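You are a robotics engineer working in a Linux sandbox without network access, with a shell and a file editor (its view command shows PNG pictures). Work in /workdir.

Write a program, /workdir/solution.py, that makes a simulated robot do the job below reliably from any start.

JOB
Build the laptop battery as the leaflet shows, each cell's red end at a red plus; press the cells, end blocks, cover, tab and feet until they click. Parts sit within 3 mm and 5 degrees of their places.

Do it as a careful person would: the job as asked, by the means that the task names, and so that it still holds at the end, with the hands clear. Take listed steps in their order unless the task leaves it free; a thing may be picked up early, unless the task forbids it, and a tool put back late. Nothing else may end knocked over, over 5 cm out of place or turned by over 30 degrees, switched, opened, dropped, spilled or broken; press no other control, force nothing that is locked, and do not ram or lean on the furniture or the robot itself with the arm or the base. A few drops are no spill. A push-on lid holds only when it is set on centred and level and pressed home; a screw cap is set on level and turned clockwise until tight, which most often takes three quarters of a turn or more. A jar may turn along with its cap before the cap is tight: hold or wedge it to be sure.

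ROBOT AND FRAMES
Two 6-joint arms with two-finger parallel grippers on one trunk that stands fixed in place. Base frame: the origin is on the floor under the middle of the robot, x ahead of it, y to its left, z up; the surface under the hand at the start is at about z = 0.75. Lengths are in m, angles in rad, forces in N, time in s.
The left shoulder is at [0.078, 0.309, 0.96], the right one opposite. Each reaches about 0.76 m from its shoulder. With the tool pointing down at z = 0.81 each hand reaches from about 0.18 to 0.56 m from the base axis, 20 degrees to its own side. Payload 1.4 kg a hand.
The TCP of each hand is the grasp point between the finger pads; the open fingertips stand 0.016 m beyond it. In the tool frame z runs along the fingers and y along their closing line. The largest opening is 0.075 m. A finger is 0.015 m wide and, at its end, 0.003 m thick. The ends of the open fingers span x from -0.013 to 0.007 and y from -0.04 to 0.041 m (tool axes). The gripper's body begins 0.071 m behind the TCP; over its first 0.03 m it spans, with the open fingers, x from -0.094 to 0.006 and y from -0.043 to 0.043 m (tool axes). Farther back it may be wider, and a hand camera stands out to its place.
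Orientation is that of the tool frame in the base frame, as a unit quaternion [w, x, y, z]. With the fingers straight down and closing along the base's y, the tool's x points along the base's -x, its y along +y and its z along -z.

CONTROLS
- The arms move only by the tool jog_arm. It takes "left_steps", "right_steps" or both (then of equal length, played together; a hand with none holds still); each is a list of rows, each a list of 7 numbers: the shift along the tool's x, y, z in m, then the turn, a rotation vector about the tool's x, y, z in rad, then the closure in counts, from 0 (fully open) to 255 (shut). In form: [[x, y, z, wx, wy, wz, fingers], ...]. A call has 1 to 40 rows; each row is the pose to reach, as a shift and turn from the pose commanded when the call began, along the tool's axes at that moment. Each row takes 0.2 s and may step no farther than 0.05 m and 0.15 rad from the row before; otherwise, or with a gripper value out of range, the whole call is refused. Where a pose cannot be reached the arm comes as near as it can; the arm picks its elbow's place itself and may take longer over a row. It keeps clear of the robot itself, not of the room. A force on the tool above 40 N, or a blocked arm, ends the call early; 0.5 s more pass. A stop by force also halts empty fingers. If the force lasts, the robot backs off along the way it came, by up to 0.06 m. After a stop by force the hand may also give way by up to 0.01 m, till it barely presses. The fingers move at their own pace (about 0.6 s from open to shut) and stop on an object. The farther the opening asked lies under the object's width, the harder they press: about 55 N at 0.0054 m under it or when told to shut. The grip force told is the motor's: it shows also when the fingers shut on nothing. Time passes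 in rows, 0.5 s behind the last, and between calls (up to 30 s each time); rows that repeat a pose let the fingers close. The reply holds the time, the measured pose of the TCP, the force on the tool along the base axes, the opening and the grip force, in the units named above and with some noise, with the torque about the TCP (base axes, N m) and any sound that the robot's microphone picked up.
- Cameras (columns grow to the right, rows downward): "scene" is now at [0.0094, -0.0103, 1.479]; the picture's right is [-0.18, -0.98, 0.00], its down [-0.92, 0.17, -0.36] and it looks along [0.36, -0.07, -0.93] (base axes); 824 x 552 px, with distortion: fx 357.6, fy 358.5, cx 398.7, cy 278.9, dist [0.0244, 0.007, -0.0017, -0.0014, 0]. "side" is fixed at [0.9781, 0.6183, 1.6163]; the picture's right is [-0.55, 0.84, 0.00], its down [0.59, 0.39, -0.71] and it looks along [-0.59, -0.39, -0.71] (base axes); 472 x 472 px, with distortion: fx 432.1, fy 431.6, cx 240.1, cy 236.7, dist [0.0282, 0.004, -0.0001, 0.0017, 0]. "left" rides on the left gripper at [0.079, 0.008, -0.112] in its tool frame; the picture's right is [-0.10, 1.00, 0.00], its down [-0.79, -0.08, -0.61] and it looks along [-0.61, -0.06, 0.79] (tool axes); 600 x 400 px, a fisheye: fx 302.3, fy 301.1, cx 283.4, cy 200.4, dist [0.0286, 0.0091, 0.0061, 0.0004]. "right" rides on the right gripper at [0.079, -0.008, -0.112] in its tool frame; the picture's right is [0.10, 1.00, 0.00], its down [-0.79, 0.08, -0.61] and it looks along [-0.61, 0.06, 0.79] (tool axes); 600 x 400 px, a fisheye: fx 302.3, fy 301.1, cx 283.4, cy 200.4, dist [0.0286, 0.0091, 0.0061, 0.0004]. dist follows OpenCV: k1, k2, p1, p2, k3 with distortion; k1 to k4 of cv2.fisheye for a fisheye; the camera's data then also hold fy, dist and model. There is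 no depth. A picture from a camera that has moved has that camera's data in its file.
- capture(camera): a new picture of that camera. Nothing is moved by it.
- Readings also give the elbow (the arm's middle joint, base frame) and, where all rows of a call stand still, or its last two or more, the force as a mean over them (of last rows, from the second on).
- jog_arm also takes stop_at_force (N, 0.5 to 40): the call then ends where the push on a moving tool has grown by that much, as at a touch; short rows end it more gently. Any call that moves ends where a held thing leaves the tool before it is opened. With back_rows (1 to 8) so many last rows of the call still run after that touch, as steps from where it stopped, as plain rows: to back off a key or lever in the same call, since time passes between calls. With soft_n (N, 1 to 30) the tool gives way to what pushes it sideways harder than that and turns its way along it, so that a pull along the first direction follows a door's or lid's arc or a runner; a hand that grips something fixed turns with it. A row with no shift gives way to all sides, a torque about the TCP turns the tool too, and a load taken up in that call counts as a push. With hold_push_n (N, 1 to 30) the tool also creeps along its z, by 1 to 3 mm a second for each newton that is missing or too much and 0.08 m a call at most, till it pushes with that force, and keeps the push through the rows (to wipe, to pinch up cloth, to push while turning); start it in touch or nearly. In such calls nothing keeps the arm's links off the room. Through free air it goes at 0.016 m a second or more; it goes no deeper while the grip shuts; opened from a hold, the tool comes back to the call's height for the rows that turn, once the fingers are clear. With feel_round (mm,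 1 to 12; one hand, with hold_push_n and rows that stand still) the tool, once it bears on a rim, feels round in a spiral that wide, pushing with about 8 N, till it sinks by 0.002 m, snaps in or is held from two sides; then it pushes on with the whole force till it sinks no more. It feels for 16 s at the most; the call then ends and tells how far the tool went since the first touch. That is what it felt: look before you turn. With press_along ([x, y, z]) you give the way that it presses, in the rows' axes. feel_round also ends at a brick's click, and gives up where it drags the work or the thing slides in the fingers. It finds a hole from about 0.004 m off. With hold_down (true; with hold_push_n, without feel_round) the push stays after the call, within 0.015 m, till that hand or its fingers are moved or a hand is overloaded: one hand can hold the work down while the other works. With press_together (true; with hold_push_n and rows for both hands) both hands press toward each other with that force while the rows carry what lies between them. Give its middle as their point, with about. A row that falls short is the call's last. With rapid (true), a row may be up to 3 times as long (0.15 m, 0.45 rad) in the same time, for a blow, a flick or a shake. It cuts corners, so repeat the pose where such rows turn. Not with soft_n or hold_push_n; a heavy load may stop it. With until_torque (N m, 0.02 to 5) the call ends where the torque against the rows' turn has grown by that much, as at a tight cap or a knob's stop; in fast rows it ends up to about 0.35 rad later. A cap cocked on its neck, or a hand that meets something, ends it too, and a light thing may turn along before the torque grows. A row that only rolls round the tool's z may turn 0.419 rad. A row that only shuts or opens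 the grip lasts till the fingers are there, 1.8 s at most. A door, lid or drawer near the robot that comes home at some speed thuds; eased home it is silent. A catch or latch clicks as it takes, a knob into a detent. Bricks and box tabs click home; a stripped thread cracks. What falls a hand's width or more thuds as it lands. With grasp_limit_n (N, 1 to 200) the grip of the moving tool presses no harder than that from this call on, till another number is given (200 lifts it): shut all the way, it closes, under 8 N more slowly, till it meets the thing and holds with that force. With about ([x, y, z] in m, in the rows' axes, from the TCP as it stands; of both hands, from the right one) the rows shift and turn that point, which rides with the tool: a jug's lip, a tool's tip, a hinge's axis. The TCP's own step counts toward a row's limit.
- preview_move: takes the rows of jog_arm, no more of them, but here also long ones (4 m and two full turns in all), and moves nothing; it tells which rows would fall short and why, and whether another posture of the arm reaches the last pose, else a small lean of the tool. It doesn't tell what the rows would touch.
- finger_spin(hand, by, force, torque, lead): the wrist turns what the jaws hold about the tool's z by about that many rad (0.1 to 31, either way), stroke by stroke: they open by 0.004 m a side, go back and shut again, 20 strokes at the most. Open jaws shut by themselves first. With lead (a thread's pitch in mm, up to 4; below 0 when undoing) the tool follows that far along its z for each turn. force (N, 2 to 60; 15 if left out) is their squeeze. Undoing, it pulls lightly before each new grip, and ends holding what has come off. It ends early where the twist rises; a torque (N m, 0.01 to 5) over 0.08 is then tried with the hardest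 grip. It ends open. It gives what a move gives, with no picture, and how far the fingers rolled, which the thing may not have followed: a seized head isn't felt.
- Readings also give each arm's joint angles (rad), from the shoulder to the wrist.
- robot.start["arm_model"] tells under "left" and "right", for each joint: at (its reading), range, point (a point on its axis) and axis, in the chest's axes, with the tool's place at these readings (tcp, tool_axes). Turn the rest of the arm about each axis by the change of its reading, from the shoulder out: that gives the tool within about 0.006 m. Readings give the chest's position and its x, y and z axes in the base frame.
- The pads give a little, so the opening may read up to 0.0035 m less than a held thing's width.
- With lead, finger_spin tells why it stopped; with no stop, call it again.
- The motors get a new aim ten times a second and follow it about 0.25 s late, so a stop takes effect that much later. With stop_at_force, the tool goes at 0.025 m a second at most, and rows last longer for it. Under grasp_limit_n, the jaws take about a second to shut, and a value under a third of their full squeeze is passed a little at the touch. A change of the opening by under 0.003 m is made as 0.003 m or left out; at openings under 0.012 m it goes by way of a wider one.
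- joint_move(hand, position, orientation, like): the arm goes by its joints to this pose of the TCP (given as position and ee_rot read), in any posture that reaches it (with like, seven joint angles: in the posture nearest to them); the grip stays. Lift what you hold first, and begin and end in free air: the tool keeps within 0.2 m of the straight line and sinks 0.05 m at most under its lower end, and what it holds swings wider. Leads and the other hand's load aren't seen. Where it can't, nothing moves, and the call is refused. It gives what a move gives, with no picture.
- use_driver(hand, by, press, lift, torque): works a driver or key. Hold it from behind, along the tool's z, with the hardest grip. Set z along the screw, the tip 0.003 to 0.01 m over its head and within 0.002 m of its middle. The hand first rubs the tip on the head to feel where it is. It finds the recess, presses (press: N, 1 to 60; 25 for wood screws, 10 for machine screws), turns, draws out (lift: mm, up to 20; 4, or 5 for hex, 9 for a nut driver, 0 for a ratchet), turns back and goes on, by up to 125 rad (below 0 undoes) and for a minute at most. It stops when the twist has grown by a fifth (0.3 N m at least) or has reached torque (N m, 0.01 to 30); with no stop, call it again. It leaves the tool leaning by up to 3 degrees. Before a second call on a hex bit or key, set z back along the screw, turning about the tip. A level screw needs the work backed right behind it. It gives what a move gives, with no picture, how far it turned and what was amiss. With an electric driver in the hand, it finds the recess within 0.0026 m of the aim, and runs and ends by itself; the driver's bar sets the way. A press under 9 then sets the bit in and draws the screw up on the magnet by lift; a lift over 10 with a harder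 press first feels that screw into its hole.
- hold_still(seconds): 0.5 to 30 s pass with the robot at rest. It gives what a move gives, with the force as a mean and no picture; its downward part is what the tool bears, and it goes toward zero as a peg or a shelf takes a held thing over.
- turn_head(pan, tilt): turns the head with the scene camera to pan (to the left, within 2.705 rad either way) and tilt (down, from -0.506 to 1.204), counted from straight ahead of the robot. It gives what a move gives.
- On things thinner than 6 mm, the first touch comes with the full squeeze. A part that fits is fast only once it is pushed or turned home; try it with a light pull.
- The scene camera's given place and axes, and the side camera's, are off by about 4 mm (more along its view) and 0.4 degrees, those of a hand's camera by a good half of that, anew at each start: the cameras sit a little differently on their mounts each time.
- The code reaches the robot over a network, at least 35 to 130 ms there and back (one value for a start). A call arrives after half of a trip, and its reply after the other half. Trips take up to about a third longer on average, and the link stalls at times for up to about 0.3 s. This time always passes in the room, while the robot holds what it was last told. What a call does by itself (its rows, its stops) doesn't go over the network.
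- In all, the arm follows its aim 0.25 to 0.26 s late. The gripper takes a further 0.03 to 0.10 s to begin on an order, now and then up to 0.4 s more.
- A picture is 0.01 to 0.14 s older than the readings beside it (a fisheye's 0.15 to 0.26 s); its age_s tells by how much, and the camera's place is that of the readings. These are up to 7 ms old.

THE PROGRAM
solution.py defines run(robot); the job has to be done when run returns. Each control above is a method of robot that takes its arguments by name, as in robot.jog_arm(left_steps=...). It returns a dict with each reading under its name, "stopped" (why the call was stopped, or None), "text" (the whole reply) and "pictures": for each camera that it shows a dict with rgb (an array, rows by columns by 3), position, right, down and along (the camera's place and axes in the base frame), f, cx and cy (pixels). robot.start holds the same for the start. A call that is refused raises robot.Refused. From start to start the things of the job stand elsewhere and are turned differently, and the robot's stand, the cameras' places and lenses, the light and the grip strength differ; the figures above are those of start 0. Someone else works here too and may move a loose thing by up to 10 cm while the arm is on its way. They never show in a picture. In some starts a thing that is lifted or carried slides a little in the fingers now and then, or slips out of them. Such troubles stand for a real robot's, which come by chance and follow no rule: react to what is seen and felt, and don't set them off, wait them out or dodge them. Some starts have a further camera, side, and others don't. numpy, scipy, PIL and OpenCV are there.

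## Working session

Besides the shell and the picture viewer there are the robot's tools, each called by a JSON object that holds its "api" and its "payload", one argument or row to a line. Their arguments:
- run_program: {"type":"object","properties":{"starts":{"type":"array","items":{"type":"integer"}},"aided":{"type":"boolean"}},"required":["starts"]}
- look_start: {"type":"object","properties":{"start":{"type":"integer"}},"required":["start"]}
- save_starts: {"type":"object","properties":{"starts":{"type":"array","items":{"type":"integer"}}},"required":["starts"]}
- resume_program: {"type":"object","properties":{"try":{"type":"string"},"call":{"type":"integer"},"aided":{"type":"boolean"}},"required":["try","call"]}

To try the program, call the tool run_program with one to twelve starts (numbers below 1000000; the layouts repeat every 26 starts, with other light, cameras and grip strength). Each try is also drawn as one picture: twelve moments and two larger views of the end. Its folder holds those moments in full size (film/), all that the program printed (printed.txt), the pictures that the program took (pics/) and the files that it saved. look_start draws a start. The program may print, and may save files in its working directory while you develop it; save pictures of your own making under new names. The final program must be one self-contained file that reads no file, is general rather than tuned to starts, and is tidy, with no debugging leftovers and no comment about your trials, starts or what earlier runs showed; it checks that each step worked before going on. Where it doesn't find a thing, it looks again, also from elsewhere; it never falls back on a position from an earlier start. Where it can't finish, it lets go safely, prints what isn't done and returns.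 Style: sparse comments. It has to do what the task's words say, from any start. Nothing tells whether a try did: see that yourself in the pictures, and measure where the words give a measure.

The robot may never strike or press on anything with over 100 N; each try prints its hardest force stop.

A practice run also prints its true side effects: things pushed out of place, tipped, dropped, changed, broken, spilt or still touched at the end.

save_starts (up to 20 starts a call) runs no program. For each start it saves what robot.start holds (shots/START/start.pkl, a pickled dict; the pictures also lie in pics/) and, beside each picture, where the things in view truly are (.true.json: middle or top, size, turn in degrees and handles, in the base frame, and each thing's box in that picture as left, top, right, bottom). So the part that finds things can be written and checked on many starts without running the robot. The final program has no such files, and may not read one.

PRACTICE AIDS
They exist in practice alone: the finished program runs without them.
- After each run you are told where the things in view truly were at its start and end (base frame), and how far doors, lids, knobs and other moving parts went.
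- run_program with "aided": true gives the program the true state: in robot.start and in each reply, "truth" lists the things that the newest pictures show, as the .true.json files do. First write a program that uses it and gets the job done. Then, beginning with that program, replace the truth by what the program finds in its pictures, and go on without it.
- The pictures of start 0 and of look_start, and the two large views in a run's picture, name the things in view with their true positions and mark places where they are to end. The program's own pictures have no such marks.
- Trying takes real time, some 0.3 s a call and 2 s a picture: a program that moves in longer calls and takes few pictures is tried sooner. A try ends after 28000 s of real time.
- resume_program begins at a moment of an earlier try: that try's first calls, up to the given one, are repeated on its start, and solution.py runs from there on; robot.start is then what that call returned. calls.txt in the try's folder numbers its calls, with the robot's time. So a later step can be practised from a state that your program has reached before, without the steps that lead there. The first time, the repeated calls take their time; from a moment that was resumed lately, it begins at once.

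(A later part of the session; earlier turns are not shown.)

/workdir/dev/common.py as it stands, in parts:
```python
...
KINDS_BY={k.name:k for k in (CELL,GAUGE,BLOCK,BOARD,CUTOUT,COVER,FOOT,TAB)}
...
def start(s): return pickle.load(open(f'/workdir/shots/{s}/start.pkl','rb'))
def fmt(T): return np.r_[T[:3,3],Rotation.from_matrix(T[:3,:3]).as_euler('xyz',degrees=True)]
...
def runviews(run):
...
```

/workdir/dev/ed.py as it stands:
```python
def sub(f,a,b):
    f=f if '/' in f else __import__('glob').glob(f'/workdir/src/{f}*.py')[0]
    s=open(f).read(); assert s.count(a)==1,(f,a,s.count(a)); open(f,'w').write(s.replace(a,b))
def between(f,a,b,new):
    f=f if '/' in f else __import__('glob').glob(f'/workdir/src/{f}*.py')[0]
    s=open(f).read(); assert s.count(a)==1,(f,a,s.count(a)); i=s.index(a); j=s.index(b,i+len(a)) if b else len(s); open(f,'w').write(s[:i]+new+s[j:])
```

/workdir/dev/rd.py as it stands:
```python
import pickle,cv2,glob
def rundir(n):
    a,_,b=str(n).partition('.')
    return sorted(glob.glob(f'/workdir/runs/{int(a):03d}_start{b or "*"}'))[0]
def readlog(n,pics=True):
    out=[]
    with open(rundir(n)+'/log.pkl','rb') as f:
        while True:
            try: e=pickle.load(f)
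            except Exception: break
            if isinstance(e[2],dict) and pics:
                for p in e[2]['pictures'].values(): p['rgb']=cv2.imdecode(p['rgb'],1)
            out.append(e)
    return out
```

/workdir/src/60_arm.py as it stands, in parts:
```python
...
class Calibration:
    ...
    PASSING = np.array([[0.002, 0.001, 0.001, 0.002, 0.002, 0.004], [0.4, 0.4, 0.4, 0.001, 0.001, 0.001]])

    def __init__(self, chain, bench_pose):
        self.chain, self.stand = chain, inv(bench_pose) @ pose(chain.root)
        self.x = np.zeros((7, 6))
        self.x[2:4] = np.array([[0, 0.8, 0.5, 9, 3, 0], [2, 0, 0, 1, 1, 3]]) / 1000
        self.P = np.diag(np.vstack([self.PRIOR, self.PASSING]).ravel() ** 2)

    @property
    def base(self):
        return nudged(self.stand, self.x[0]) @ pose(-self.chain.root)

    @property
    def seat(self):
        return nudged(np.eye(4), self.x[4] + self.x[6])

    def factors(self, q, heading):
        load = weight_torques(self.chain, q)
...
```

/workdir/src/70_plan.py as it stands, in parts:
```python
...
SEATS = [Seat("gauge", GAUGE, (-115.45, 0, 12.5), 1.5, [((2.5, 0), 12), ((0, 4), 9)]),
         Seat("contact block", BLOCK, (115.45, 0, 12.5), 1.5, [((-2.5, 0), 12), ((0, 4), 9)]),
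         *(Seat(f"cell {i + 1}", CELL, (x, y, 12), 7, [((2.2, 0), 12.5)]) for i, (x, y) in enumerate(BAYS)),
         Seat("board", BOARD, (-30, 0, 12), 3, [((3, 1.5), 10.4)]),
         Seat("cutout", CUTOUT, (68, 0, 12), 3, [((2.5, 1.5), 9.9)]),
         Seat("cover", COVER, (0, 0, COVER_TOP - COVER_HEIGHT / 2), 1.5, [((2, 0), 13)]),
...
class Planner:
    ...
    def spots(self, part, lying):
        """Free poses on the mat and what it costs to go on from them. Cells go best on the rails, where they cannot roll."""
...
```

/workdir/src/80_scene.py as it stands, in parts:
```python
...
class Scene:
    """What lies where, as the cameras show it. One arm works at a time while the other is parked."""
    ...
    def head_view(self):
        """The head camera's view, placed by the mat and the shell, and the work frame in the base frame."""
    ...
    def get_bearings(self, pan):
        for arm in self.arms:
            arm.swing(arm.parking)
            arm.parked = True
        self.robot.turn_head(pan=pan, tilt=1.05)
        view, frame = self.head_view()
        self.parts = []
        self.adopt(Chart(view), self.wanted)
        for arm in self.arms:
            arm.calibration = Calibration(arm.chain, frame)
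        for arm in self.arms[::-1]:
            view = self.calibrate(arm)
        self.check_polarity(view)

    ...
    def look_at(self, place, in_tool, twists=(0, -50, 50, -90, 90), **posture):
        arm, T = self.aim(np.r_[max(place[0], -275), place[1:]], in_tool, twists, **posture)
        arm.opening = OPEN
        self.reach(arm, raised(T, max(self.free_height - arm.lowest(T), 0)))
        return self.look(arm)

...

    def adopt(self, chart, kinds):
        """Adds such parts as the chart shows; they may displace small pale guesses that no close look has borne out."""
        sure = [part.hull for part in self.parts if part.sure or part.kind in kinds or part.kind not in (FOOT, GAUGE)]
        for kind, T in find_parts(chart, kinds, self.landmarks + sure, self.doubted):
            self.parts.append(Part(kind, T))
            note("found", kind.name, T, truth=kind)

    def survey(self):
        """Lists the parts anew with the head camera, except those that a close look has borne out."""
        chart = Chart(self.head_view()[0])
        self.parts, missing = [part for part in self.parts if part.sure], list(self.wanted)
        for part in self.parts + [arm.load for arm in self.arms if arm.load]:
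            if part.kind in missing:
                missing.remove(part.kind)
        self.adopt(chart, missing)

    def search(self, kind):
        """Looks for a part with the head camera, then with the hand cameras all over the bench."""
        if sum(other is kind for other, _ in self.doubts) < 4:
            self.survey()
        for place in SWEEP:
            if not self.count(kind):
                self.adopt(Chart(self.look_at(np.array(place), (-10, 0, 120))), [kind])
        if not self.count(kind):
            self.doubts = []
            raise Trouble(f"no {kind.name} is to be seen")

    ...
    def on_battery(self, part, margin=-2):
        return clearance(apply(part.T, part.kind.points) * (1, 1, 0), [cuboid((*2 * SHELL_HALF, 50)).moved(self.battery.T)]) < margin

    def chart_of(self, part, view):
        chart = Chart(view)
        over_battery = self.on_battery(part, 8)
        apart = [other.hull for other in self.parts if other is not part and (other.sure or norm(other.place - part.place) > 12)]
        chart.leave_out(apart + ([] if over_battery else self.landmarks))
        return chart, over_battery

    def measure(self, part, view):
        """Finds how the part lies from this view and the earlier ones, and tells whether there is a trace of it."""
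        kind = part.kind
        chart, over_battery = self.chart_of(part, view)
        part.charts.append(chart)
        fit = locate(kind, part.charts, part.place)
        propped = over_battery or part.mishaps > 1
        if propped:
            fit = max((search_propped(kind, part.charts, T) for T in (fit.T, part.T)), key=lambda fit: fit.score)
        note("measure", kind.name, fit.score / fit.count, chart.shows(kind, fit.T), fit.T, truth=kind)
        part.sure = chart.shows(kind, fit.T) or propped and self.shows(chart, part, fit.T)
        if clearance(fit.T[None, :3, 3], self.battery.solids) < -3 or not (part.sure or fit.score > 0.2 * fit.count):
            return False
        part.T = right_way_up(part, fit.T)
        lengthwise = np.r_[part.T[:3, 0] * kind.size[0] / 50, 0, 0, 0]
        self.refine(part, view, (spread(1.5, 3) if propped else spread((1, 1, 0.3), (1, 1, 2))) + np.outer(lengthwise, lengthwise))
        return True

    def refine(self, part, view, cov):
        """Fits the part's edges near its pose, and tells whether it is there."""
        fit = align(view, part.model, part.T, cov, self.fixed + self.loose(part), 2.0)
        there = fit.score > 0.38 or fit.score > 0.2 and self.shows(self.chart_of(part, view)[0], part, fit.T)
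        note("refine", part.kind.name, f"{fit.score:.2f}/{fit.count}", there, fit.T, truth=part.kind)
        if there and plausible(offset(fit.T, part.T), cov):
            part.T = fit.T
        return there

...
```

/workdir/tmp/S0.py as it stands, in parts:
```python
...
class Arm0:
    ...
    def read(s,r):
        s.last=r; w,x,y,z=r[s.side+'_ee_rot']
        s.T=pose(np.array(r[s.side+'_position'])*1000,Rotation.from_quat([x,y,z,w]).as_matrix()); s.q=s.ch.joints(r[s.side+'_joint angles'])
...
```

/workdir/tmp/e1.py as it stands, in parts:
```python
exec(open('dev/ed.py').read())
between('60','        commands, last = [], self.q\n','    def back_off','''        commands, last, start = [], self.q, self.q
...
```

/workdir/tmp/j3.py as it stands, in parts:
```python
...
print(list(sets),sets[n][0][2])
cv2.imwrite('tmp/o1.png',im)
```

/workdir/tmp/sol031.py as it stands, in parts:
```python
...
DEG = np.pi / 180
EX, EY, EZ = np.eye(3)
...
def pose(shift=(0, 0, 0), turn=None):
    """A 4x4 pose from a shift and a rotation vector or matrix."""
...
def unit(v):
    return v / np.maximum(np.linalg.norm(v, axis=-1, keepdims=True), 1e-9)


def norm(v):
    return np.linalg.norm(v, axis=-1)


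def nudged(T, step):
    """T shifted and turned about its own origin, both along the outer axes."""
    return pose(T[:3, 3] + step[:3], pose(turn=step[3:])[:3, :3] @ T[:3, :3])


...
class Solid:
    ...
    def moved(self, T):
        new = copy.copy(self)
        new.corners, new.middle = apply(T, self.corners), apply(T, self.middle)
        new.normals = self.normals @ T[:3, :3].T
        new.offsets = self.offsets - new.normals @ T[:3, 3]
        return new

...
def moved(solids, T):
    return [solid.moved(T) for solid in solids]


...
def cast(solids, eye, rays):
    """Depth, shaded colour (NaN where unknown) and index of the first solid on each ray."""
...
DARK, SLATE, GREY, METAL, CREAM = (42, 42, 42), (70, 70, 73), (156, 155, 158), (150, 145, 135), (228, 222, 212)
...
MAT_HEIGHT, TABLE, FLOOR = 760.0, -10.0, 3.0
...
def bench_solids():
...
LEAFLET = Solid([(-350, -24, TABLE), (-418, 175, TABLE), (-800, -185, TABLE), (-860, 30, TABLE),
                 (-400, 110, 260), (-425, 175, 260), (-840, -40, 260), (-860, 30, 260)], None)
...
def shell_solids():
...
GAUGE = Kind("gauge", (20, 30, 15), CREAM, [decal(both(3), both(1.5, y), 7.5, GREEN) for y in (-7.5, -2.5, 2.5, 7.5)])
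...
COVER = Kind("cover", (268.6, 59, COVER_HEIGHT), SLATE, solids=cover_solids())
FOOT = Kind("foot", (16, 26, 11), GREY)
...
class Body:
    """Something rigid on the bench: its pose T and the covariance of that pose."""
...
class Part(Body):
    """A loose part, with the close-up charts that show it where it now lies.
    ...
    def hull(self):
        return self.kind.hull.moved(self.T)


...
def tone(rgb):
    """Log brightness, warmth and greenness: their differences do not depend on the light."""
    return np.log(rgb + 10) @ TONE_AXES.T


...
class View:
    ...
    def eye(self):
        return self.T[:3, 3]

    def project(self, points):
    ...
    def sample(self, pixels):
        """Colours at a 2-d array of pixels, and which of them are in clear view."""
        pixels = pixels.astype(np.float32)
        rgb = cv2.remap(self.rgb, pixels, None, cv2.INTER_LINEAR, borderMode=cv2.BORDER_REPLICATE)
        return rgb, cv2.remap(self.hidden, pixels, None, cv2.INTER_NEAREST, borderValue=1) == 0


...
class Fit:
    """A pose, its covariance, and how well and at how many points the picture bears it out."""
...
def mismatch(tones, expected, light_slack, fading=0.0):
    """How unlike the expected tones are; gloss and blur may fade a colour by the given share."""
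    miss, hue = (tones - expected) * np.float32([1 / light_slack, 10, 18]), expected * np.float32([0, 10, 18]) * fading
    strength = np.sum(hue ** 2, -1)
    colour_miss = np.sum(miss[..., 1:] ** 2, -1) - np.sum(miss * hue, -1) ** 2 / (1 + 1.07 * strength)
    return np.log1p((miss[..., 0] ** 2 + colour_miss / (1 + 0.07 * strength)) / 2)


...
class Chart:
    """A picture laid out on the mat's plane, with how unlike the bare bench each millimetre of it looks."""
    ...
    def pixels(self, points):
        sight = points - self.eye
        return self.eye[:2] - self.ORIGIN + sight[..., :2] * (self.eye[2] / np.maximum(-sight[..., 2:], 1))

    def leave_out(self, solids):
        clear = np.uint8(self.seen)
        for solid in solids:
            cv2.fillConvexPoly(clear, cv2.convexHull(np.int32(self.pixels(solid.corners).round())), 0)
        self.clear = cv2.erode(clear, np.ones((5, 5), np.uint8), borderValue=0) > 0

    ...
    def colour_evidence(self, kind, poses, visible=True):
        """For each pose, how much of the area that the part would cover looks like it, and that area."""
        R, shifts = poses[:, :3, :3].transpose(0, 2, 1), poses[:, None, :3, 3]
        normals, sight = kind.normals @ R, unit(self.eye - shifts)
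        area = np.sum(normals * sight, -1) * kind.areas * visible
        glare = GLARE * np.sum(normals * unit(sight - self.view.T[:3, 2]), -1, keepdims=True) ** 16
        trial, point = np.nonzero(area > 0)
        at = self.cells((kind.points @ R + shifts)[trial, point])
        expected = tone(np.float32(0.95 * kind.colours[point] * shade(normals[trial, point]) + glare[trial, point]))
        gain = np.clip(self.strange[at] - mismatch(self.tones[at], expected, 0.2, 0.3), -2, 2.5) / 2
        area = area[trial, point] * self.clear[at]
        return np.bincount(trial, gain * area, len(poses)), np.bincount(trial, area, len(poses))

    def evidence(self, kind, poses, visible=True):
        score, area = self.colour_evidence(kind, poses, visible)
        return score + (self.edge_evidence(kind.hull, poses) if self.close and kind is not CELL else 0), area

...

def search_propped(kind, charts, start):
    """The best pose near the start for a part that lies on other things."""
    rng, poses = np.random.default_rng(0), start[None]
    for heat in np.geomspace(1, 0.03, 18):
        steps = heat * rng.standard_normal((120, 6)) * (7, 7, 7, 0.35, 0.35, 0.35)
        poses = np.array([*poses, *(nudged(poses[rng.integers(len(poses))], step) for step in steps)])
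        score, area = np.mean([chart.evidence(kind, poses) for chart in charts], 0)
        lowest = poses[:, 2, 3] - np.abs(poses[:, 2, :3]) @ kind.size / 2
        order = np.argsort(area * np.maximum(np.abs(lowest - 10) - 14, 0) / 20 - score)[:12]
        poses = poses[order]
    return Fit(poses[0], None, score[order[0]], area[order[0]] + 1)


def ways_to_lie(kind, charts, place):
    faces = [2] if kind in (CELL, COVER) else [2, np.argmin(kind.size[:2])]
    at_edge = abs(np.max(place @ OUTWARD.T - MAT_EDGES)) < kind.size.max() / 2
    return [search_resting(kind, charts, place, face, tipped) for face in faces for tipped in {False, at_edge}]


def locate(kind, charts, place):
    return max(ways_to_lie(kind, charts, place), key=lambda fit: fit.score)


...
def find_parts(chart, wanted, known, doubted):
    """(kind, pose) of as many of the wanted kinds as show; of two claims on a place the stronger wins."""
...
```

```bash
cd /workdir && cat > tmp/e2.py <<'EOF'
exec(open('dev/ed.py').read())
between('55','def search_propped(kind, charts, start):','def ways_to_lie','''def relief(solids):
    """How high the solids stand over each millimetre of a chart."""
    heights = np.full(Chart.ON_MAT.shape, TABLE, np.float32)
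    for solid in sorted(solids, key=lambda solid: solid.corners[:, 2].max()):
        cv2.fillConvexPoly(heights, cv2.convexHull(np.int32((solid.corners[:, :2] - Chart.ORIGIN).round())), solid.corners[:, 2].max())
    return cv2.erode(heights, np.ones((3, 3), np.uint8))


def search_propped(kind, charts, start, heights):
    """The best pose near the start for a part that lies on other things. Each guess sinks onto them along the line of sight."""
    rng, poses = np.random.default_rng(0), start[None]
    for heat in np.geomspace(1, 0.03, 18):
        steps = heat * rng.standard_normal((120, 6)) * (7, 7, 0, 0.35, 0.35, 0.35) * rng.uniform(0.2, 1, (120, 1))
        poses = np.array([*poses, *(nudged(poses[rng.integers(len(poses))], step) for step in steps)])
        sight = poses[:, :3, 3] - charts[-1].eye
        for way in (sight / sight[:, 2:], EZ):
            points = np.vstack([kind.points, kind.hull.corners]) @ poses[:, :3, :3].transpose(0, 2, 1) + poses[:, None, :3, 3]
            gaps = points[..., 2] - cv2.remap(heights, np.float32(points[..., :2] - Chart.ORIGIN), None, cv2.INTER_NEAREST, borderValue=TABLE)
            poses[:, :3, 3] -= way * gaps.min(1, keepdims=True)
        score, area = np.mean([chart.evidence(kind, poses) for chart in charts], 0)
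        order = np.argsort(area * (poses[:, 2, 3] - poses[:, 2, 3].min()) / 100 - score)[:12]
        poses = poses[order]
    return Fit(poses[0], None, score[order[0]], area[order[0]] + 1)


''')
sub('55','area = np.sum(normals * sight, -1) * kind.areas * visible\n','area = np.sum(normals * sight, -1) * kind.areas * visible / (1 - shifts[..., 2] / self.eye[2]) ** 2\n')
sub('80','''            fit = max((search_propped(kind, part.charts, T) for T in (fit.T, part.T)), key=lambda fit: fit.score)
''','''            heights = relief(self.bench.solids + self.battery.solids + [other.hull for other in self.parts if other.sure and other is not part])
            fit = max((search_propped(kind, part.charts, T, heights) for T in (fit.T, part.T)), key=lambda fit: fit.score)
''')
EOF
python3 tmp/e2.py && grep -H measure runs/0{2[2-9],3[01]}_*/dbg.txt | python3 -c "
import sys,re
for l in sys.stdin:
    m=re.match(r'runs/0(\d+)_start(\d+)/dbg.txt:(\d+) measure (\w+) (\S+) (\w+) \[(.*?)\] TRUE \[(.*?)\] y(\S+) t(\S+)',l)
    if not m: continue
    p=list(map(float,m[8].split())); e=list(map(float,m[7].split()))
    if abs(p[0])<150 and abs(p[1])<45 and abs(e[0])<170 and abs(e[1])<60: print(m[1]+'.'+m[2],m[3],m[4],m[5],m[6],'|',m[7],'|',m[8],m[9],m[10])
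" > tmp/prop.txt; wc -l tmp/prop.txt; cat tmp/prop.txt | cut -c1-120 | head -70
```

```text
138 tmp/prop.txt
23.1 160 cell 0.97 True | 80.0 5.7 11.9 -8.1 -7.4 -9.8 | 71.4 -1.5 22.0 -6 107
23.1 162 cell 0.84 True | 72.3 1.7 20.6 -27.3 -7.0 -10.4 | 71.4 -1.5 22.0 -6 107
23.1 206 cell 0.90 True | 69.9 7.9 12.6 15.9 5.6 -3.4 | 73.5 2.5 23.0 -8 107
23.1 208 cell 0.88 True | 71.0 4.9 20.6 -33.6 7.6 -1.5 | 73.5 2.5 23.0 -8 107
23.1 254 cell 0.93 True | 64.2 12.4 9.9 -48.0 -1.6 1.8 | 68.7 7.6 20.0 -2 111
23.1 256 cell 0.90 True | 68.1 9.5 17.3 -34.6 -9.2 -2.5 | 68.7 7.6 20.0 -2 111
23.1 291 cell 0.90 True | 65.1 15.4 7.9 -1.9 2.4 6.3 | 68.8 9.6 18.0 2 77
23.1 306 cell 0.89 True | 66.2 14.7 12.5 -31.2 0.6 10.3 | 68.8 11.6 18.0 6 75
23.1 308 cell 0.88 True | 54.3 13.2 12.3 -35.2 -4.1 -169.2 | 68.8 11.6 18.0 6 75
23.1 314 cell 0.89 True | 54.3 14.6 9.4 -39.0 0.9 -172.1 | 68.8 11.6 18.0 6 75
23.1 316 cell 0.88 True | 53.7 14.2 11.1 -36.3 -2.9 -170.4 | 68.8 11.6 18.0 6 75
23.1 322 cell 0.88 True | 53.7 14.3 9.9 -37.4 -0.6 -171.2 | 68.8 11.6 18.0 6 75
23.1 324 cell 0.86 True | 55.4 12.6 14.0 -38.7 -3.5 -169.7 | 68.8 11.6 18.0 6 75
24.12 258 board 0.87 True | -30.0 5.0 8.8 166.2 1.5 178.8 | -30.5 -0.1 12.0 0 0
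24.12 262 board 1.16 True | -30.5 0.3 10.1 1.9 1.3 179.5 | -30.5 -0.1 12.0 0 0
24.12 264 board 1.15 True | -30.3 0.7 9.1 1.2 1.5 179.4 | -30.5 -0.1 12.0 0 0
24.12 266 board 1.15 True | -30.2 0.5 9.7 2.4 0.5 179.9 | -30.5 -0.1 12.0 0 0
24.3 205 cell 0.97 True | 1.1 -16.5 13.0 12.5 -9.8 -0.8 | -0.9 -17.7 16.0 -1 10
24.3 207 cell 0.94 True | 0.3 -16.2 14.2 17.5 -12.4 -1.1 | -0.9 -17.7 16.0 -1 10
24.3 254 cell 0.93 True | 0.9 -8.1 13.8 10.8 -10.1 -3.9 | -3.0 -11.3 22.0 0 30
24.3 256 cell 0.89 True | -0.5 -7.6 17.0 22.0 -12.1 -8.6 | -3.0 -11.3 22.0 0 30
24.3 270 cell 0.91 True | 0.5 -14.1 15.1 2.5 -8.2 -4.5 | -2.9 -17.4 23.0 -2 33
24.3 284 cell 0.92 True | -0.5 -14.4 16.7 -0.5 -6.9 -4.4 | -2.7 -16.4 23.0 -2 35
24.3 298 cell 0.92 True | -0.3 -13.6 15.9 -10.9 -7.6 -2.3 | -2.6 -15.4 23.0 -2 29
24.3 300 cell 0.89 True | -0.6 -13.1 18.6 12.7 -9.2 -5.6 | -2.6 -15.4 23.0 -2 29
24.3 374 cell 0.86 True | -6.5 -4.5 12.1 -62.6 5.3 2.3 | -1.9 -10.4 22.0 -1 65
24.3 376 cell 0.83 True | -6.4 -4.9 12.8 32.4 7.2 3.2 | -1.9 -10.4 22.0 -1 65
24.3 378 cell 0.79 True | -2.7 -10.8 22.6 -44.2 3.3 1.2 | -1.9 -10.4 22.0 -1 65
24.3 395 cell 0.92 True | 2.0 -7.7 14.2 5.4 -9.8 -5.0 | -2.9 -10.3 22.0 -2 55
24.3 397 cell 0.86 True | -2.5 -9.6 21.4 40.3 -8.1 -6.5 | -2.9 -10.3 22.0 -2 55
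25.2 244 cell 0.95 True | 70.0 -15.5 12.2 2.3 -6.9 -1.1 | 68.4 -18.2 19.0 0 4
25.2 443 tab 1.57 True | 1.8 15.3 24.5 -12.0 5.9 178.0 | -1.1 12.0 29.0 1 180
25.2 445 tab 1.35 True | -0.3 12.1 30.4 1.5 -5.6 -2.3 | -1.1 12.0 29.0 1 180
25.2 480 tab 1.53 True | 1.3 14.4 26.1 12.0 -5.8 -0.8 | -1.1 12.0 29.0 0 180
25.2 482 tab 1.38 True | 0.1 11.9 29.9 1.0 -5.4 -2.3 | -1.1 12.0 29.0 0 180
25.2 519 tab 1.47 True | 0.3 13.8 28.1 12.5 -10.1 -4.0 | -1.1 12.0 29.0 0 180
25.2 521 tab 1.34 True | -0.9 11.9 30.3 3.3 -6.4 -2.2 | -1.1 12.0 29.0 0 180
25.2 556 tab 1.50 True | 2.0 16.1 21.6 11.9 -5.9 -1.9 | -1.1 12.0 29.0 1 180
25.2 558 tab 1.34 True | -0.7 12.3 29.9 -1.5 6.1 178.3 | -1.1 12.0 29.0 1 180
25.2 576 tab 1.52 True | -0.5 13.5 29.9 -12.1 5.5 178.2 | -1.1 12.0 29.0 1 180
25.2 578 tab 1.37 True | -0.9 12.4 30.2 4.2 -5.9 -2.0 | -1.1 12.0 29.0 1 180
25.2 613 tab 1.47 True | 0.2 14.8 27.5 12.0 -5.9 -2.0 | -1.1 12.0 29.0 1 180
25.2 615 tab 1.32 True | -0.9 12.6 30.4 3.9 -6.7 -3.1 | -1.1 12.0 29.0 1 180
25.2 652 tab 1.49 True | 2.6 15.4 24.4 14.3 -22.7 -9.4 | -1.1 13.0 29.0 -1 180
25.2 654 tab 1.33 True | -0.5 12.3 29.9 2.4 -4.6 -2.8 | -1.1 13.0 29.0 -1 180
25.2 689 tab 1.48 True | 0.0 13.5 28.6 12.4 -5.3 -2.1 | -1.1 12.0 29.0 0 180
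25.2 691 tab 1.35 True | -0.7 12.1 30.4 -5.6 5.4 177.8 | -1.1 12.0 29.0 0 180
25.2 726 tab 1.60 True | 2.6 15.6 23.1 -12.9 12.3 175.4 | -0.1 13.0 29.0 1 180
25.2 728 tab 1.34 True | 0.2 12.2 29.6 -1.5 5.5 178.9 | -0.1 13.0 29.0 1 180
25.4 280 cell 0.90 True | 75.7 24.8 10.3 -1.3 -9.2 -3.1 | 69.1 18.0 18.0 -1 9
25.4 775 foot 1.24 True | 80.9 -3.8 23.0 -18.8 13.0 179.0 | 83.9 -13.5 32.0 -175 162
25.4 777 foot 1.27 True | 83.7 -14.8 31.7 -9.3 12.8 -173.7 | 83.9 -13.5 32.0 -175 162
25.4 795 foot 1.25 True | 83.6 -12.2 30.1 -23.0 8.8 -175.7 | 83.2 -12.3 32.0 -171 166
25.4 797 foot 1.26 True | 84.5 -11.9 29.9 -23.5 11.3 -169.9 | 83.2 -12.3 32.0 -171 166
25.4 806 foot 1.54 True | 82.4 -5.7 27.6 -0.2 12.3 -171.3 | 83.2 -12.3 32.0 -171 166
25.4 808 foot 1.49 True | 83.6 -10.5 31.3 1.7 12.6 -170.8 | 83.2 -12.3 32.0 -171 166
25.4 854 foot 0.91 True | 64.6 -7.4 13.5 92.1 54.7 -140.5 | 129.0 -43.3 9.0 90 150
25.4 856 foot 0.88 True | 61.0 8.5 4.8 121.7 -86.5 145.7 | 129.0 -43.3 9.0 90 150
25.4 858 foot 0.71 True | 69.7 3.5 8.8 89.8 -83.2 174.6 | 129.0 -43.3 9.0 90 150
25.4 863 foot 0.92 True | 62.9 3.7 7.1 111.5 -84.2 153.5 | 129.0 -43.3 9.0 90 150
25.4 865 foot 0.76 True | 69.0 3.6 7.5 169.4 -88.9 103.3 | 129.0 -43.3 9.0 90 150
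25.4 869 foot 0.90 True | 61.7 6.4 6.4 120.0 -87.9 148.0 | 129.0 -43.3 9.0 90 150
25.4 871 foot 0.73 True | 69.8 5.0 7.5 85.7 -88.6 5.6 | 129.0 -43.3 9.0 90 150
25.4 876 foot 0.87 True | 63.1 2.9 8.6 175.4 -86.5 93.9 | 129.0 -43.3 9.0 90 150
25.4 878 foot 0.76 True | 68.5 1.6 9.9 -126.2 -88.4 38.3 | 129.0 -43.3 9.0 90 150
25.4 882 foot 0.89 True | 61.5 5.8 5.2 130.1 -85.4 135.9 | 129.0 -43.3 9.0 90 150
25.4 884 foot 0.72 True | 70.0 4.3 6.6 -70.6 -82.4 152.0 | 129.0 -43.3 9.0 90 150
25.4 889 foot 0.88 True | 63.2 3.4 8.0 -90.5 -90.0 0.0 | 129.0 -43.3 9.0 90 150
25.4 891 foot 0.75 True | 68.5 -5.9 16.2 4.1 -88.3 88.6 | 129.0 -43.3 9.0 90 150
26.11 184 cell 0.88 True | 81.1 32.8 6.1 0.0 -1.4 -2.0 | 68.0 17.2 19.0 0 10
```

```bash
cd /workdir && cat > tmp/pr1.py <<'EOF'
exec(open('/workdir/dev/common.py').read())
import re,collections
cases=collections.defaultdict(list)
for l in open('tmp/prop.txt'):
    a,e,t=l.split('|'); a=a.split(); t=t.split()
    cases[a[0]].append((int(a[1]),a[2],np.array(e.split(),float),np.array(t[:4],float),t[4]))
def scene_at(run,n):
    sc=Scene.__new__(Scene); sc.table,*f=bench_solids(); sc.bench=Body(f,np.eye(4),None); sc.battery=Body(shell_solids(),np.eye(4),None); sc.parts=[]; sc.doubts=[]
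    names=[l.split('===== ')[1].strip() for l in open(rundir(run)+'/dbg.txt') if '=====' in l and int(l.split()[0])<n][:-1]
    for s in SEATS:
        if s.name in names: sc.battery.model=sc.battery.model+moved(s.kind.solids,s.T)
    return sc
if __name__=='__main__':
  errs=[]
  for run,cs in cases.items():
    V=runviews(run); seen=[]; last=None
    for n,name,e,t,tilt in cs:
        second=last is not None and n-last==2
        if not second:
            last=None
            if any(norm(t[:3]-s)<3 for s in seen) or norm(t[:2]-e[:2])>35: continue
            seen.append(t[:3]); sc=scene_at(run,n); part=Part(KINDS_BY[name],pose(t[:3]+(2,-3,-2),EZ*(t[3]+4)*DEG)); sc.parts=[part]
        t0=time.time(); ok=sc.measure(part,V[n]); last=None if second else n
        errs.append((norm(e[:3]-t[:3]),norm(part.place-t[:3])))
        print(run,n,name,ok,part.sure,'old',(e[:3]-t[:3]).round(0),'new',(part.place-t[:3]).round(1),fmt(part.T)[3:].round(0),t[3],tilt)
  print(np.median(errs,0),np.mean(errs,0))
EOF
python3 tmp/pr1.py 2>&1 | cut -c1-130
```

```text
23.1 160 cell True True old [  9.   7. -10.] new [ 0.8  1.9 -0.1] [-30.  -1.  -6.] -6.0 107
23.1 162 cell True True old [ 1.  3. -1.] new [ 0.6  3.2 -1.2] [-35.  -0.  -6.] -6.0 107
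23.1 206 cell True True old [ -4.   5. -10.] new [-1.4  2.3 -2.2] [12. -0. -7.] -8.0 107
23.1 208 cell True True old [-2.  2. -2.] new [-1.1  1.7 -1.2] [-36.   3.  -5.] -8.0 107
23.1 254 cell True True old [ -4.   5. -10.] new [-0.4  1.  -0.5] [-32.  -9.  -2.] -2.0 111
23.1 256 cell True True old [-1.  2. -3.] new [-0.2  1.7 -1.1] [-50.  -4.   1.] -2.0 111
23.1 306 cell True True old [-3.  3. -6.] new [-1.   0.5 -0.9] [-34.  -3.   7.] 6.0 75
23.1 308 cell True True old [-14.   2.  -6.] new [-1.  -0.  -0.5] [-39.   2.  11.] 6.0 75
24.12 258 board True True old [ 0.  5. -3.] new [  6.1 -11.7  20.2] [163.   3. 178.] 0.0 0
24.3 205 cell True True old [ 2.  1. -3.] new [ 0.6  0.6 -0.1] [14. -6.  0.] -1.0 10
24.3 207 cell True True old [ 1.  2. -2.] new [ 0.3  0.7 -0.3] [16. -9. -1.] -1.0 10
24.3 254 cell True True old [ 4.  3. -8.] new [ 0.5  0.4 -0.2] [ 6.  1. -0.] 0.0 30
24.3 256 cell True True old [ 2.  4. -5.] new [0.1 0.7 0.4] [-7. -2. -1.] 0.0 30
24.3 270 cell True True old [ 3.  3. -8.] new [ 1.9  2.2 -4. ] [-10.  -3.  -3.] -2.0 33
25.2 244 cell True True old [ 2.  3. -7.] new [ 0.6  1.8 -2.6] [ 3. -4. -1.] 0.0 4
25.2 443 tab True True old [ 3.  3. -4.] new [0.8 0.2 1.5] [ 3. -4. -1.] 1.0 180
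25.2 445 tab True True old [1. 0. 1.] new [0.6 0.4 1.3] [ 4. -4. -1.] 1.0 180
25.4 280 cell True True old [ 7.  7. -8.] new [-0.   0.9 -1. ] [ 4. -4. -1.] -1.0 9
25.4 775 foot True True old [-3. 10. -9.] new [-0.9  2.  -1.7] [  -1.   14. -174.] -175.0 162
25.4 777 foot True True old [-0. -1. -0.] new [-0.   0.1  0.1] [  -0.   18. -174.] -175.0 162
26.11 184 cell True True old [ 13.  16. -13.] new [ 1.4  1.6 -1.3] [-25.   2.   0.] 0.0 10
26.11 186 cell True True old [ 12.  14. -11.] new [ 1.5  1.7 -1.4] [-7.  1. -1.] 0.0 10
26.18 275 cell True True old [ 4.  5. -8.] new [-1.8  1.2 -0.4] [-8. -5. -5.] 0.0 7
26.18 277 cell True True old [-1.  1. -0.] new [-0.8  1.2 -0.7] [-2. -1. -3.] 0.0 7
26.18 349 cell True True old [ 5.  3. -5.] new [-0.3 -0.4  0.8] [ 6. -5. -0.] -1.0 6
26.18 351 cell True True old [ 5.  3. -4.] new [0.  0.  0.2] [ 7. -5. -1.] -1.0 6
26.2 125 cell True True old [-0.  1.  1.] new [ 0.4  1.8 -2.2] [14. -7. -1.] 0.0 13
26.2 127 cell True True old [-1.  1. -2.] new [-0.1  1.8 -1.6] [-11.  -5.  -1.] 0.0 13
26.23 484 foot True True old [ 2.  4. -4.] new [ 1.   2.6 -2.1] [-1. -2. -1.] -1.0 6
26.23 503 foot True True old [ 5.  6. -7.] new [ 0.7  1.7 -1.3] [-8.  1. -1.] -1.0 8
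28.13 135 cell True True old [-1.  3. -6.] new [-0.2  2.  -2.6] [14. -5.  1.] 0.0 13
28.13 137 cell True True old [ 1.  1. -2.] new [ 0.9  2.2 -2.4] [27. -5.  1.] 0.0 13
28.15 273 cell True True old [ 3.  3. -6.] new [-0.3  0.8 -0.7] [-1. -8. -1.] -1.0 8
28.15 275 cell True True old [ 1.  1. -3.] new [-0.4  0.3 -0.6] [ 3. -7. -2.] -1.0 8
28.16 117 cell True True old [-0.  2. -4.] new [ 0.1  2.1 -2.9] [-6. -2. -1.] 1.0 2
28.16 224 cell True True old [-2.  1. -8.] new [-0.8  0.2 -3.8] [11. -5.  0.] 1.0 8
28.16 226 cell True True old [-2.  0. -6.] new [-0.1 -0.4 -1.2] [15. -7.  0.] 1.0 8
28.16 316 cell True True old [ 1.  2. -3.] new [ 0.6  2.1 -2.2] [ 6. -1. -0.] 1.0 120
28.21 141 cell True True old [-4.  6. -9.] new [-0.6  1.2 -1.3] [-34.  -6.  -1.] 0.0 24
28.21 143 cell True True old [-2.  1. -3.] new [ 0.   0.1 -0.1] [27. -7. -1.] 0.0 24
28.21 305 cell True True old [ 5.  8. -7.] new [-3.2 -1.8  3.1] [18. -2.  3.] 0.0 15
28.21 307 cell True True old [ 3.  7. -4.] new [-1.9 -1.   2.3] [27. -1.  4.] 0.0 15
28.30 160 block True True old [-0.  1.  0.] new [-0.2  0.5  0.4] [ -9.   1. 179.] -1.0 9
28.30 162 block True True old [-0.  1. -0.] new [-0.6  0.7  0.2] [ -9.  -1. 180.] -1.0 9
28.30 312 cell True True old [ 2.  3. -7.] new [-0.4  0.7 -1.7] [10.  0.  1.] 1.0 119
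28.30 314 cell True True old [ 1.  3. -4.] new [-1.   0.7 -1.8] [21. -0.  1.] 1.0 119
28.9 256 cell True True old [-3.  3. -5.] new [-2.1  2.1 -2.5] [ 8.  0. -1.] -2.0 43
28.9 258 cell True True old [-2.  3. -4.] new [-0.8  1.3 -1.6] [28. -0. -1.] -2.0 43
28.9 422 cell True True old [-3.  2. -4.] new [-1.4  0.9 -0.5] [ 2. -0. -0.] -1.0 143
28.9 424 cell True True old [-1.  0. -0.] new [-1.4 -0.1  0.8] [6. 4. 3.] -1.0 143
28.9 636 cell True True old [-3. 28. -5.] new [ 1.   9.6 15.1] [27.  3.  2.] 0.0 64
29.32 522 foot True True old [-2.  6. -7.] new [ 0.5  0.3 -1.2] [  -4.    4. -179.] 1.0 6
29.35 497 foot True True old [-4.  3. -6.] new [-1.7 -0.6 -2.3] [  -3.    4. -180.] -180.0 4
29.35 601 foot True True old [-6.  6. -6.] new [-1.  -0.8  0.6] [ -0.  -1. 180.] -180.0 180
29.35 730 foot True True old [-1.  2. -2.] new [-0.3  0.6  0.1] [  -1.   -5. -179.] 179.0 180
29.35 732 foot True True old [ 1.  1. -0.] new [ 0.2 -0.4  1.6] [  0.   2. 179.] 179.0 180
29.50 453 foot True True old [ -5.   9. -18.] new [ 1.6 -1.7  0.9] [-15.  11. 174.] 0.0 0
31.36 244 foot True True old [  6.   9. -18.] new [-0.3 -0.4 -2.6] [ 1.  5. -1.] -1.0 4
31.36 403 foot True True old [ -6.  10. -13.] new [-0.7  0.5 -0. ] [ 1.  1. -0.] 0.0 180
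[6.83 2.01] [8.08 2.69]
```

```bash
cd /workdir && cat > tmp/e3.py <<'EOF'
exec(open('dev/ed.py').read())
sub('55','''    def leave_out(self, solids):
''','''    def explain(self, solids):
        """Lets what looks like these solids count as familiar."""
        corners = self.pixels(np.vstack([solid.corners for solid in solids]))
        (left, top), (right, bottom) = np.int32(np.maximum([corners.min(0) - 3, corners.max(0) + 4], 0))
        grid, tones, strange = (values[top:bottom, left:right] for values in (self.GRID, self.tones, self.strange))
        expected = tone(np.float32(cast(solids, self.eye, unit(grid.reshape(-1, 3) - self.eye))[1].reshape(grid.shape)))
        for shift in itertools.product((-2, 0, 2), repeat=2):
            np.fmin(strange, mismatch(tones, np.roll(expected, shift, (0, 1)), 0.3, 0.3), out=strange)

    def leave_out(self, solids):
''')
between('80','    @property\n    def landmarks(self):','    @property\n    def free_height','')
between('80','    def adopt(self, chart, kinds):','            self.parts.append(Part','''    def chart(self, view):
        """The view's chart, and the fixed things in it that could be mistaken for parts."""
        chart, landmarks = Chart(view), [solid for solid in self.bench.solids if solid.colour == CREAM] + self.battery.solids
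        if chart.close:
            chart.explain(landmarks)
        chart.leave_out([LEAFLET] + landmarks * (not chart.close))
        chart.seen = chart.clear
        return chart

    def adopt(self, chart, kinds):
        """Adds such parts as the chart shows; they may displace small pale guesses that no close look has borne out."""
        sure = [part.hull for part in self.parts if part.sure or part.kind in kinds or part.kind not in (FOOT, GAUGE)]
        for kind, T in find_parts(chart, kinds, sure, self.doubted):
''')
sub('80','"""The view\'s chart, and the fixed things in it that could be mistaken for parts."""','"""The view\'s chart, without the fixed things that could be mistaken for parts."""')
sub('80','self.adopt(Chart(view), self.wanted)','self.adopt(self.chart(view), self.wanted)')
sub('80','chart = Chart(self.head_view()[0])','chart = self.chart(self.head_view()[0])')
sub('80','self.adopt(Chart(self.look_at(','self.adopt(self.chart(self.look_at(')
between('80','    def chart_of(self, part, view):','    def measure','''    def chart_of(self, part, view):
        chart = self.chart(view)
        chart.leave_out([other.hull for other in self.parts if other is not part and (other.sure or norm(other.place - part.place) > 12)])
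        return chart

''')
sub('80','chart, over_battery = self.chart_of(part, view)','chart = self.chart_of(part, view)')
sub('80','propped = over_battery or','propped = self.on_battery(part, 8) or')
sub('80','self.chart_of(part, view)[0]','self.chart_of(part, view)')
EOF
cp -r src tmp/src_c10a; python3 tmp/e3.py && python3 tmp/pr1.py 2>&1 | awk '{print}' > tmp/a.txt; grep -v "True True" tmp/a.txt; python3 - <<'EOF'
import re,numpy as np
for l in open('/workdir/tmp/a.txt'):
    m=re.search(r'new \[(.*?)\]',l)
    if m and np.linalg.norm(np.array(m[1].split(),float))>3.6: print(l.strip()[:130])
EOF
grep -n "on_battery" src/*.py
```

```text
26.23 484 foot True False old [ 2.  4. -4.] new [ 1.   2.5 -2.1] [  1.   2. 179.] -1.0 6
[6.83 1.86] [8.08 2.37]
24.12 258 board True True old [ 0.  5. -3.] new [ 3.6 -3.5  9. ] [17. -6. -5.] 0.0 0
24.3 270 cell True True old [ 3.  3. -8.] new [ 1.7  2.1 -3.6] [ 4. -2. -3.] -2.0 33
25.4 280 cell True True old [ 7.  7. -8.] new [-3.6 -2.5  2.2] [13. -2.  2.] -1.0 9
28.16 224 cell True True old [-2.  1. -8.] new [-0.8  0.1 -3.7] [10. -5.  0.] 1.0 8
28.30 160 block True True old [-0.  1.  0.] new [ 1.8 -7.2  6.6] [ 5. -3. -2.] -1.0 9
28.9 636 cell True True old [-3. 28. -5.] new [ -2.2 -10.8   3.5] [-7.  0.  0.] 0.0 64
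29.50 453 foot True True old [ -5.   9. -18.] new [-0.3  1.  -4.6] [   1.    4. -180.] 0.0 0
src/80_scene.py:179:    def on_battery(self, part, margin=-2):
src/80_scene.py:193:        propped = self.on_battery(part, 8) or part.mishaps > 1
```

```bash
cd /workdir && cat > tmp/pr2.py <<'EOF'
import sys; sys.path+=['/workdir/tmp']
from pr1 import *
mode=sys.argv[1]
if mode=='hit':
  for run,cs in cases.items():
    V=runviews(run); seen=[]
    for n,name,e,t,tilt in cs:
        if any(norm(t[:3]-s)<3 for s in seen) or norm(t[:2]-e[:2])>35: continue
        seen.append(t[:3]); sc=scene_at(run,n); k=KINDS_BY[name]
        f=find_parts(sc.chart(V[n]),[k]*3,[],lambda k,p: abs(p[0])>145 or abs(p[1])>50)
        print(run,n,name,[(T[:3,3]-t[:3]).round(0).tolist() for _,T in f])
else:
  for run in sys.argv[2:]:
    V=runviews(run); L=[int(l.split()[0]) for l in open(rundir(run)+'/dbg.txt') if ' measure ' in l]
    for n in L:
        sc=scene_at(run,n); ch=sc.chart(V[n]); vis=ch.seen[215-30:215+30,440-134:440+134].mean()
        if vis<0.3: continue
        out=[]
        for k in KINDS_BY.values():
            if k is COVER: continue
            out+=[(k.name,T[:3,3].round(0).tolist()) for _,T in find_parts(ch,[k],[],lambda k,p: abs(p[0])>145 or abs(p[1])>50)]
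        print(run,n,round(vis,1),out)
EOF
(python3 tmp/pr2.py hit > tmp/a.txt &  python3 tmp/pr2.py fp 29.33 29.56 29.43 > tmp/b.txt; wait); cat tmp/a.txt | cut -c1-100; cat tmp/b.txt | cut -c1-160
```

```text
29.33 39 0.4 []
29.33 108 0.8 []
29.33 132 0.8 []
29.33 155 1.0 []
29.33 185 0.3 []
29.33 235 0.8 []
29.33 285 0.5 []
29.33 287 0.5 []
29.33 310 0.9 []
29.33 334 0.8 []
29.33 360 0.7 []
29.33 384 0.5 []
29.56 22 0.7 []
29.56 63 0.8 []
29.56 65 0.6 [('cell', [-184.0, 19.0, 9.0])]
29.56 85 0.6 []
29.56 87 0.4 []
29.56 123 0.3 []
29.56 146 1.0 []
29.56 174 0.7 []
29.56 198 0.7 []
29.56 221 0.9 []
29.56 246 0.3 []
29.56 264 0.7 []
29.56 291 0.5 []
29.56 328 0.9 []
29.56 351 0.6 []
29.56 378 0.9 []
29.56 432 0.5 []
29.56 463 0.7 []
29.56 490 0.3 []
29.56 492 0.5 []
29.56 511 0.8 []
29.56 513 0.7 []
29.56 535 0.7 []
29.43 23 0.8 []
29.43 25 0.5 []
29.43 42 0.4 []
29.43 83 0.5 []
29.43 120 0.9 []
29.43 144 0.8 []
29.43 169 0.9 []
29.43 199 0.6 []
29.43 251 0.4 []
29.43 280 0.7 []
29.43 300 0.7 []
29.43 320 0.9 []
29.43 424 0.5 []
```

```bash
cd /workdir && python3 -u tmp/pr2.py hit 2>&1 | cut -c1-100 | sed 's/\.0//g'
```

```text
23.1 160 cell [[13, 9, -13]]
23.1 206 cell [[-5, 7, -14]]
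23.1 254 cell [[-5, 6, -11]]
23.1 306 cell [[-3, 5, -9]]
24.12 258 board []
24.3 205 cell [[4, 2, -7]]
24.3 254 cell [[7, 5, -13]]
24.3 270 cell [[8, 5, -14], [65, 17, -14]]
25.2 244 cell [[3, 3, -10]]
25.2 443 tab [[6, 7, -24]]
25.4 280 cell [[10, 8, -9]]
25.4 775 foot []
26.11 184 cell [[11, 12, -10]]
26.18 275 cell [[5, 6, -10]]
26.18 349 cell [[5, 4, -6]]
26.2 125 cell [[2, 3, -10]]
26.23 484 foot []
26.23 503 foot []
28.13 135 cell [[-3, 5, -9]]
28.15 273 cell [[7, 5, -10]]
28.16 117 cell [[2, 5, -9]]
28.16 224 cell [[-2, 1, -9]]
28.16 316 cell [[1, 4, -7]]
28.21 141 cell [[-4, 6, -9]]
28.21 305 cell [[11, 11, -10]]
28.30 160 block [[-2, 4, -8]]
28.30 312 cell [[1, 2, -6]]
28.9 256 cell [[-4, 4, -7]]
28.9 422 cell [[-4, 6, -9]]
28.9 636 cell [[-5, -7, -5]]
29.32 522 foot [[-10, 21, -26]]
29.35 497 foot []
29.35 601 foot []
29.35 730 foot [[-7, 15, -24]]
29.50 453 foot [[-6, 13, -28]]
31.36 244 foot [[8, 12, -26]]
31.36 403 foot [[-9, 15, -24]]
```

```bash
cd /workdir && cat > tmp/pr3.py <<'EOF'
import sys; sys.path+=['/workdir/tmp']
from pr1 import *
rows=[]
for run,n in (('25.4',775),('26.23',484),('29.35',497),('29.35',601),('29.50',453)):
    V=runviews(run); t=[c for c in cases[run] if c[0]==n][0][3]; sc=scene_at(run,n); ch=sc.chart(V[n]); c0=Chart(V[n])
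    x,y=np.int32(ch.pixels(t[:3])); w=np.s_[y-50:y+50,x-80:x+80]
    rgb=V[n].sample(V[n].project(Chart.GRID))[0][w][...,::-1]
    g=lambda a:np.repeat((a[w]*100)[...,None],3,2)
    rows.append(np.hstack([rgb,g(c0.strange),g(ch.strange)]))
    f=locate(FOOT,[ch],np.r_[ch.pixels(t[:3])+Chart.ORIGIN,0])
    print(run,n,ch.tones[y,x],tone(np.float32(GREY)),ch.tones[y,x+20],tone(np.float32(SLATE)),ch.strange[y,x],f.score/f.count,[s.round(0) for s in ch.spots(FOOT)[:4]],t)
cv2.imwrite('tmp/o1.png',cv2.resize(np.vstack(rows).clip(0,255).astype(np.uint8),None,fx=1.6,fy=1.6))
EOF
python3 tmp/pr3.py
```

```text
25.4 775 [ 5.24 -0.   -0.01] [ 5.11 -0.02 -0.02] [ 4.24 -0.02 -0.06] [ 4.39 -0.05 -0.03] 1.638232 0.4168661475479321 [array([-6., 91.,  5.]), array([72., 14.,  5.]), array([-413.,  184.,    5.]), array([37., 72.,  5.])] [  83.9  -13.5   32.  -175. ]
26.23 484 [ 4.97 -0.03 -0.03] [ 5.11 -0.02 -0.02] [ 3.94  0.01 -0.07] [ 4.39 -0.05 -0.03] 1.0595254 0.2738899143715352 [array([106.,  24.,   5.]), array([309.,  51.,   5.]), array([309.,  18.,   5.]), array([309., -43.,   5.])] [84.6 -2.2 32.  -1. ]
29.35 497 [ 5.28 -0.02 -0.03] [ 5.11 -0.02 -0.02] [ 4.25 -0.06 -0.03] [ 4.39 -0.05 -0.03] 1.682097 0.496523409899658 [array([-103.,   27.,    5.]), array([89., 65.,  5.]), array([-283.,   23.,    5.]), array([-264.,   23.,    5.])] [ -82.    4.   32. -180.]
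29.35 601 [ 5.26 -0.02 -0.02] [ 5.11 -0.02 -0.02] [ 4.2  -0.01  0.  ] [ 4.39 -0.05 -0.03] 1.6528645 0.48747860636391294 [array([-103.,   23.,    5.]), array([89., 65.,  5.]), array([-285.,   25.,    5.]), array([-283.,  -33.,    5.])] [ -82.    1.   30. -180.]
29.50 453 [ 5.34 -0.02 -0.04] [ 5.11 -0.02 -0.02] [ 4.49 -0.01 -0.02] [ 4.39 -0.05 -0.03] 1.7924616 0.6835381208217924 [array([73., 13.,  5.]), array([-282.,   25.,    5.]), array([-307.,   50.,    5.]), array([-309.,  -24.,    5.])] [78.8  2.6 33.   0. ]
```

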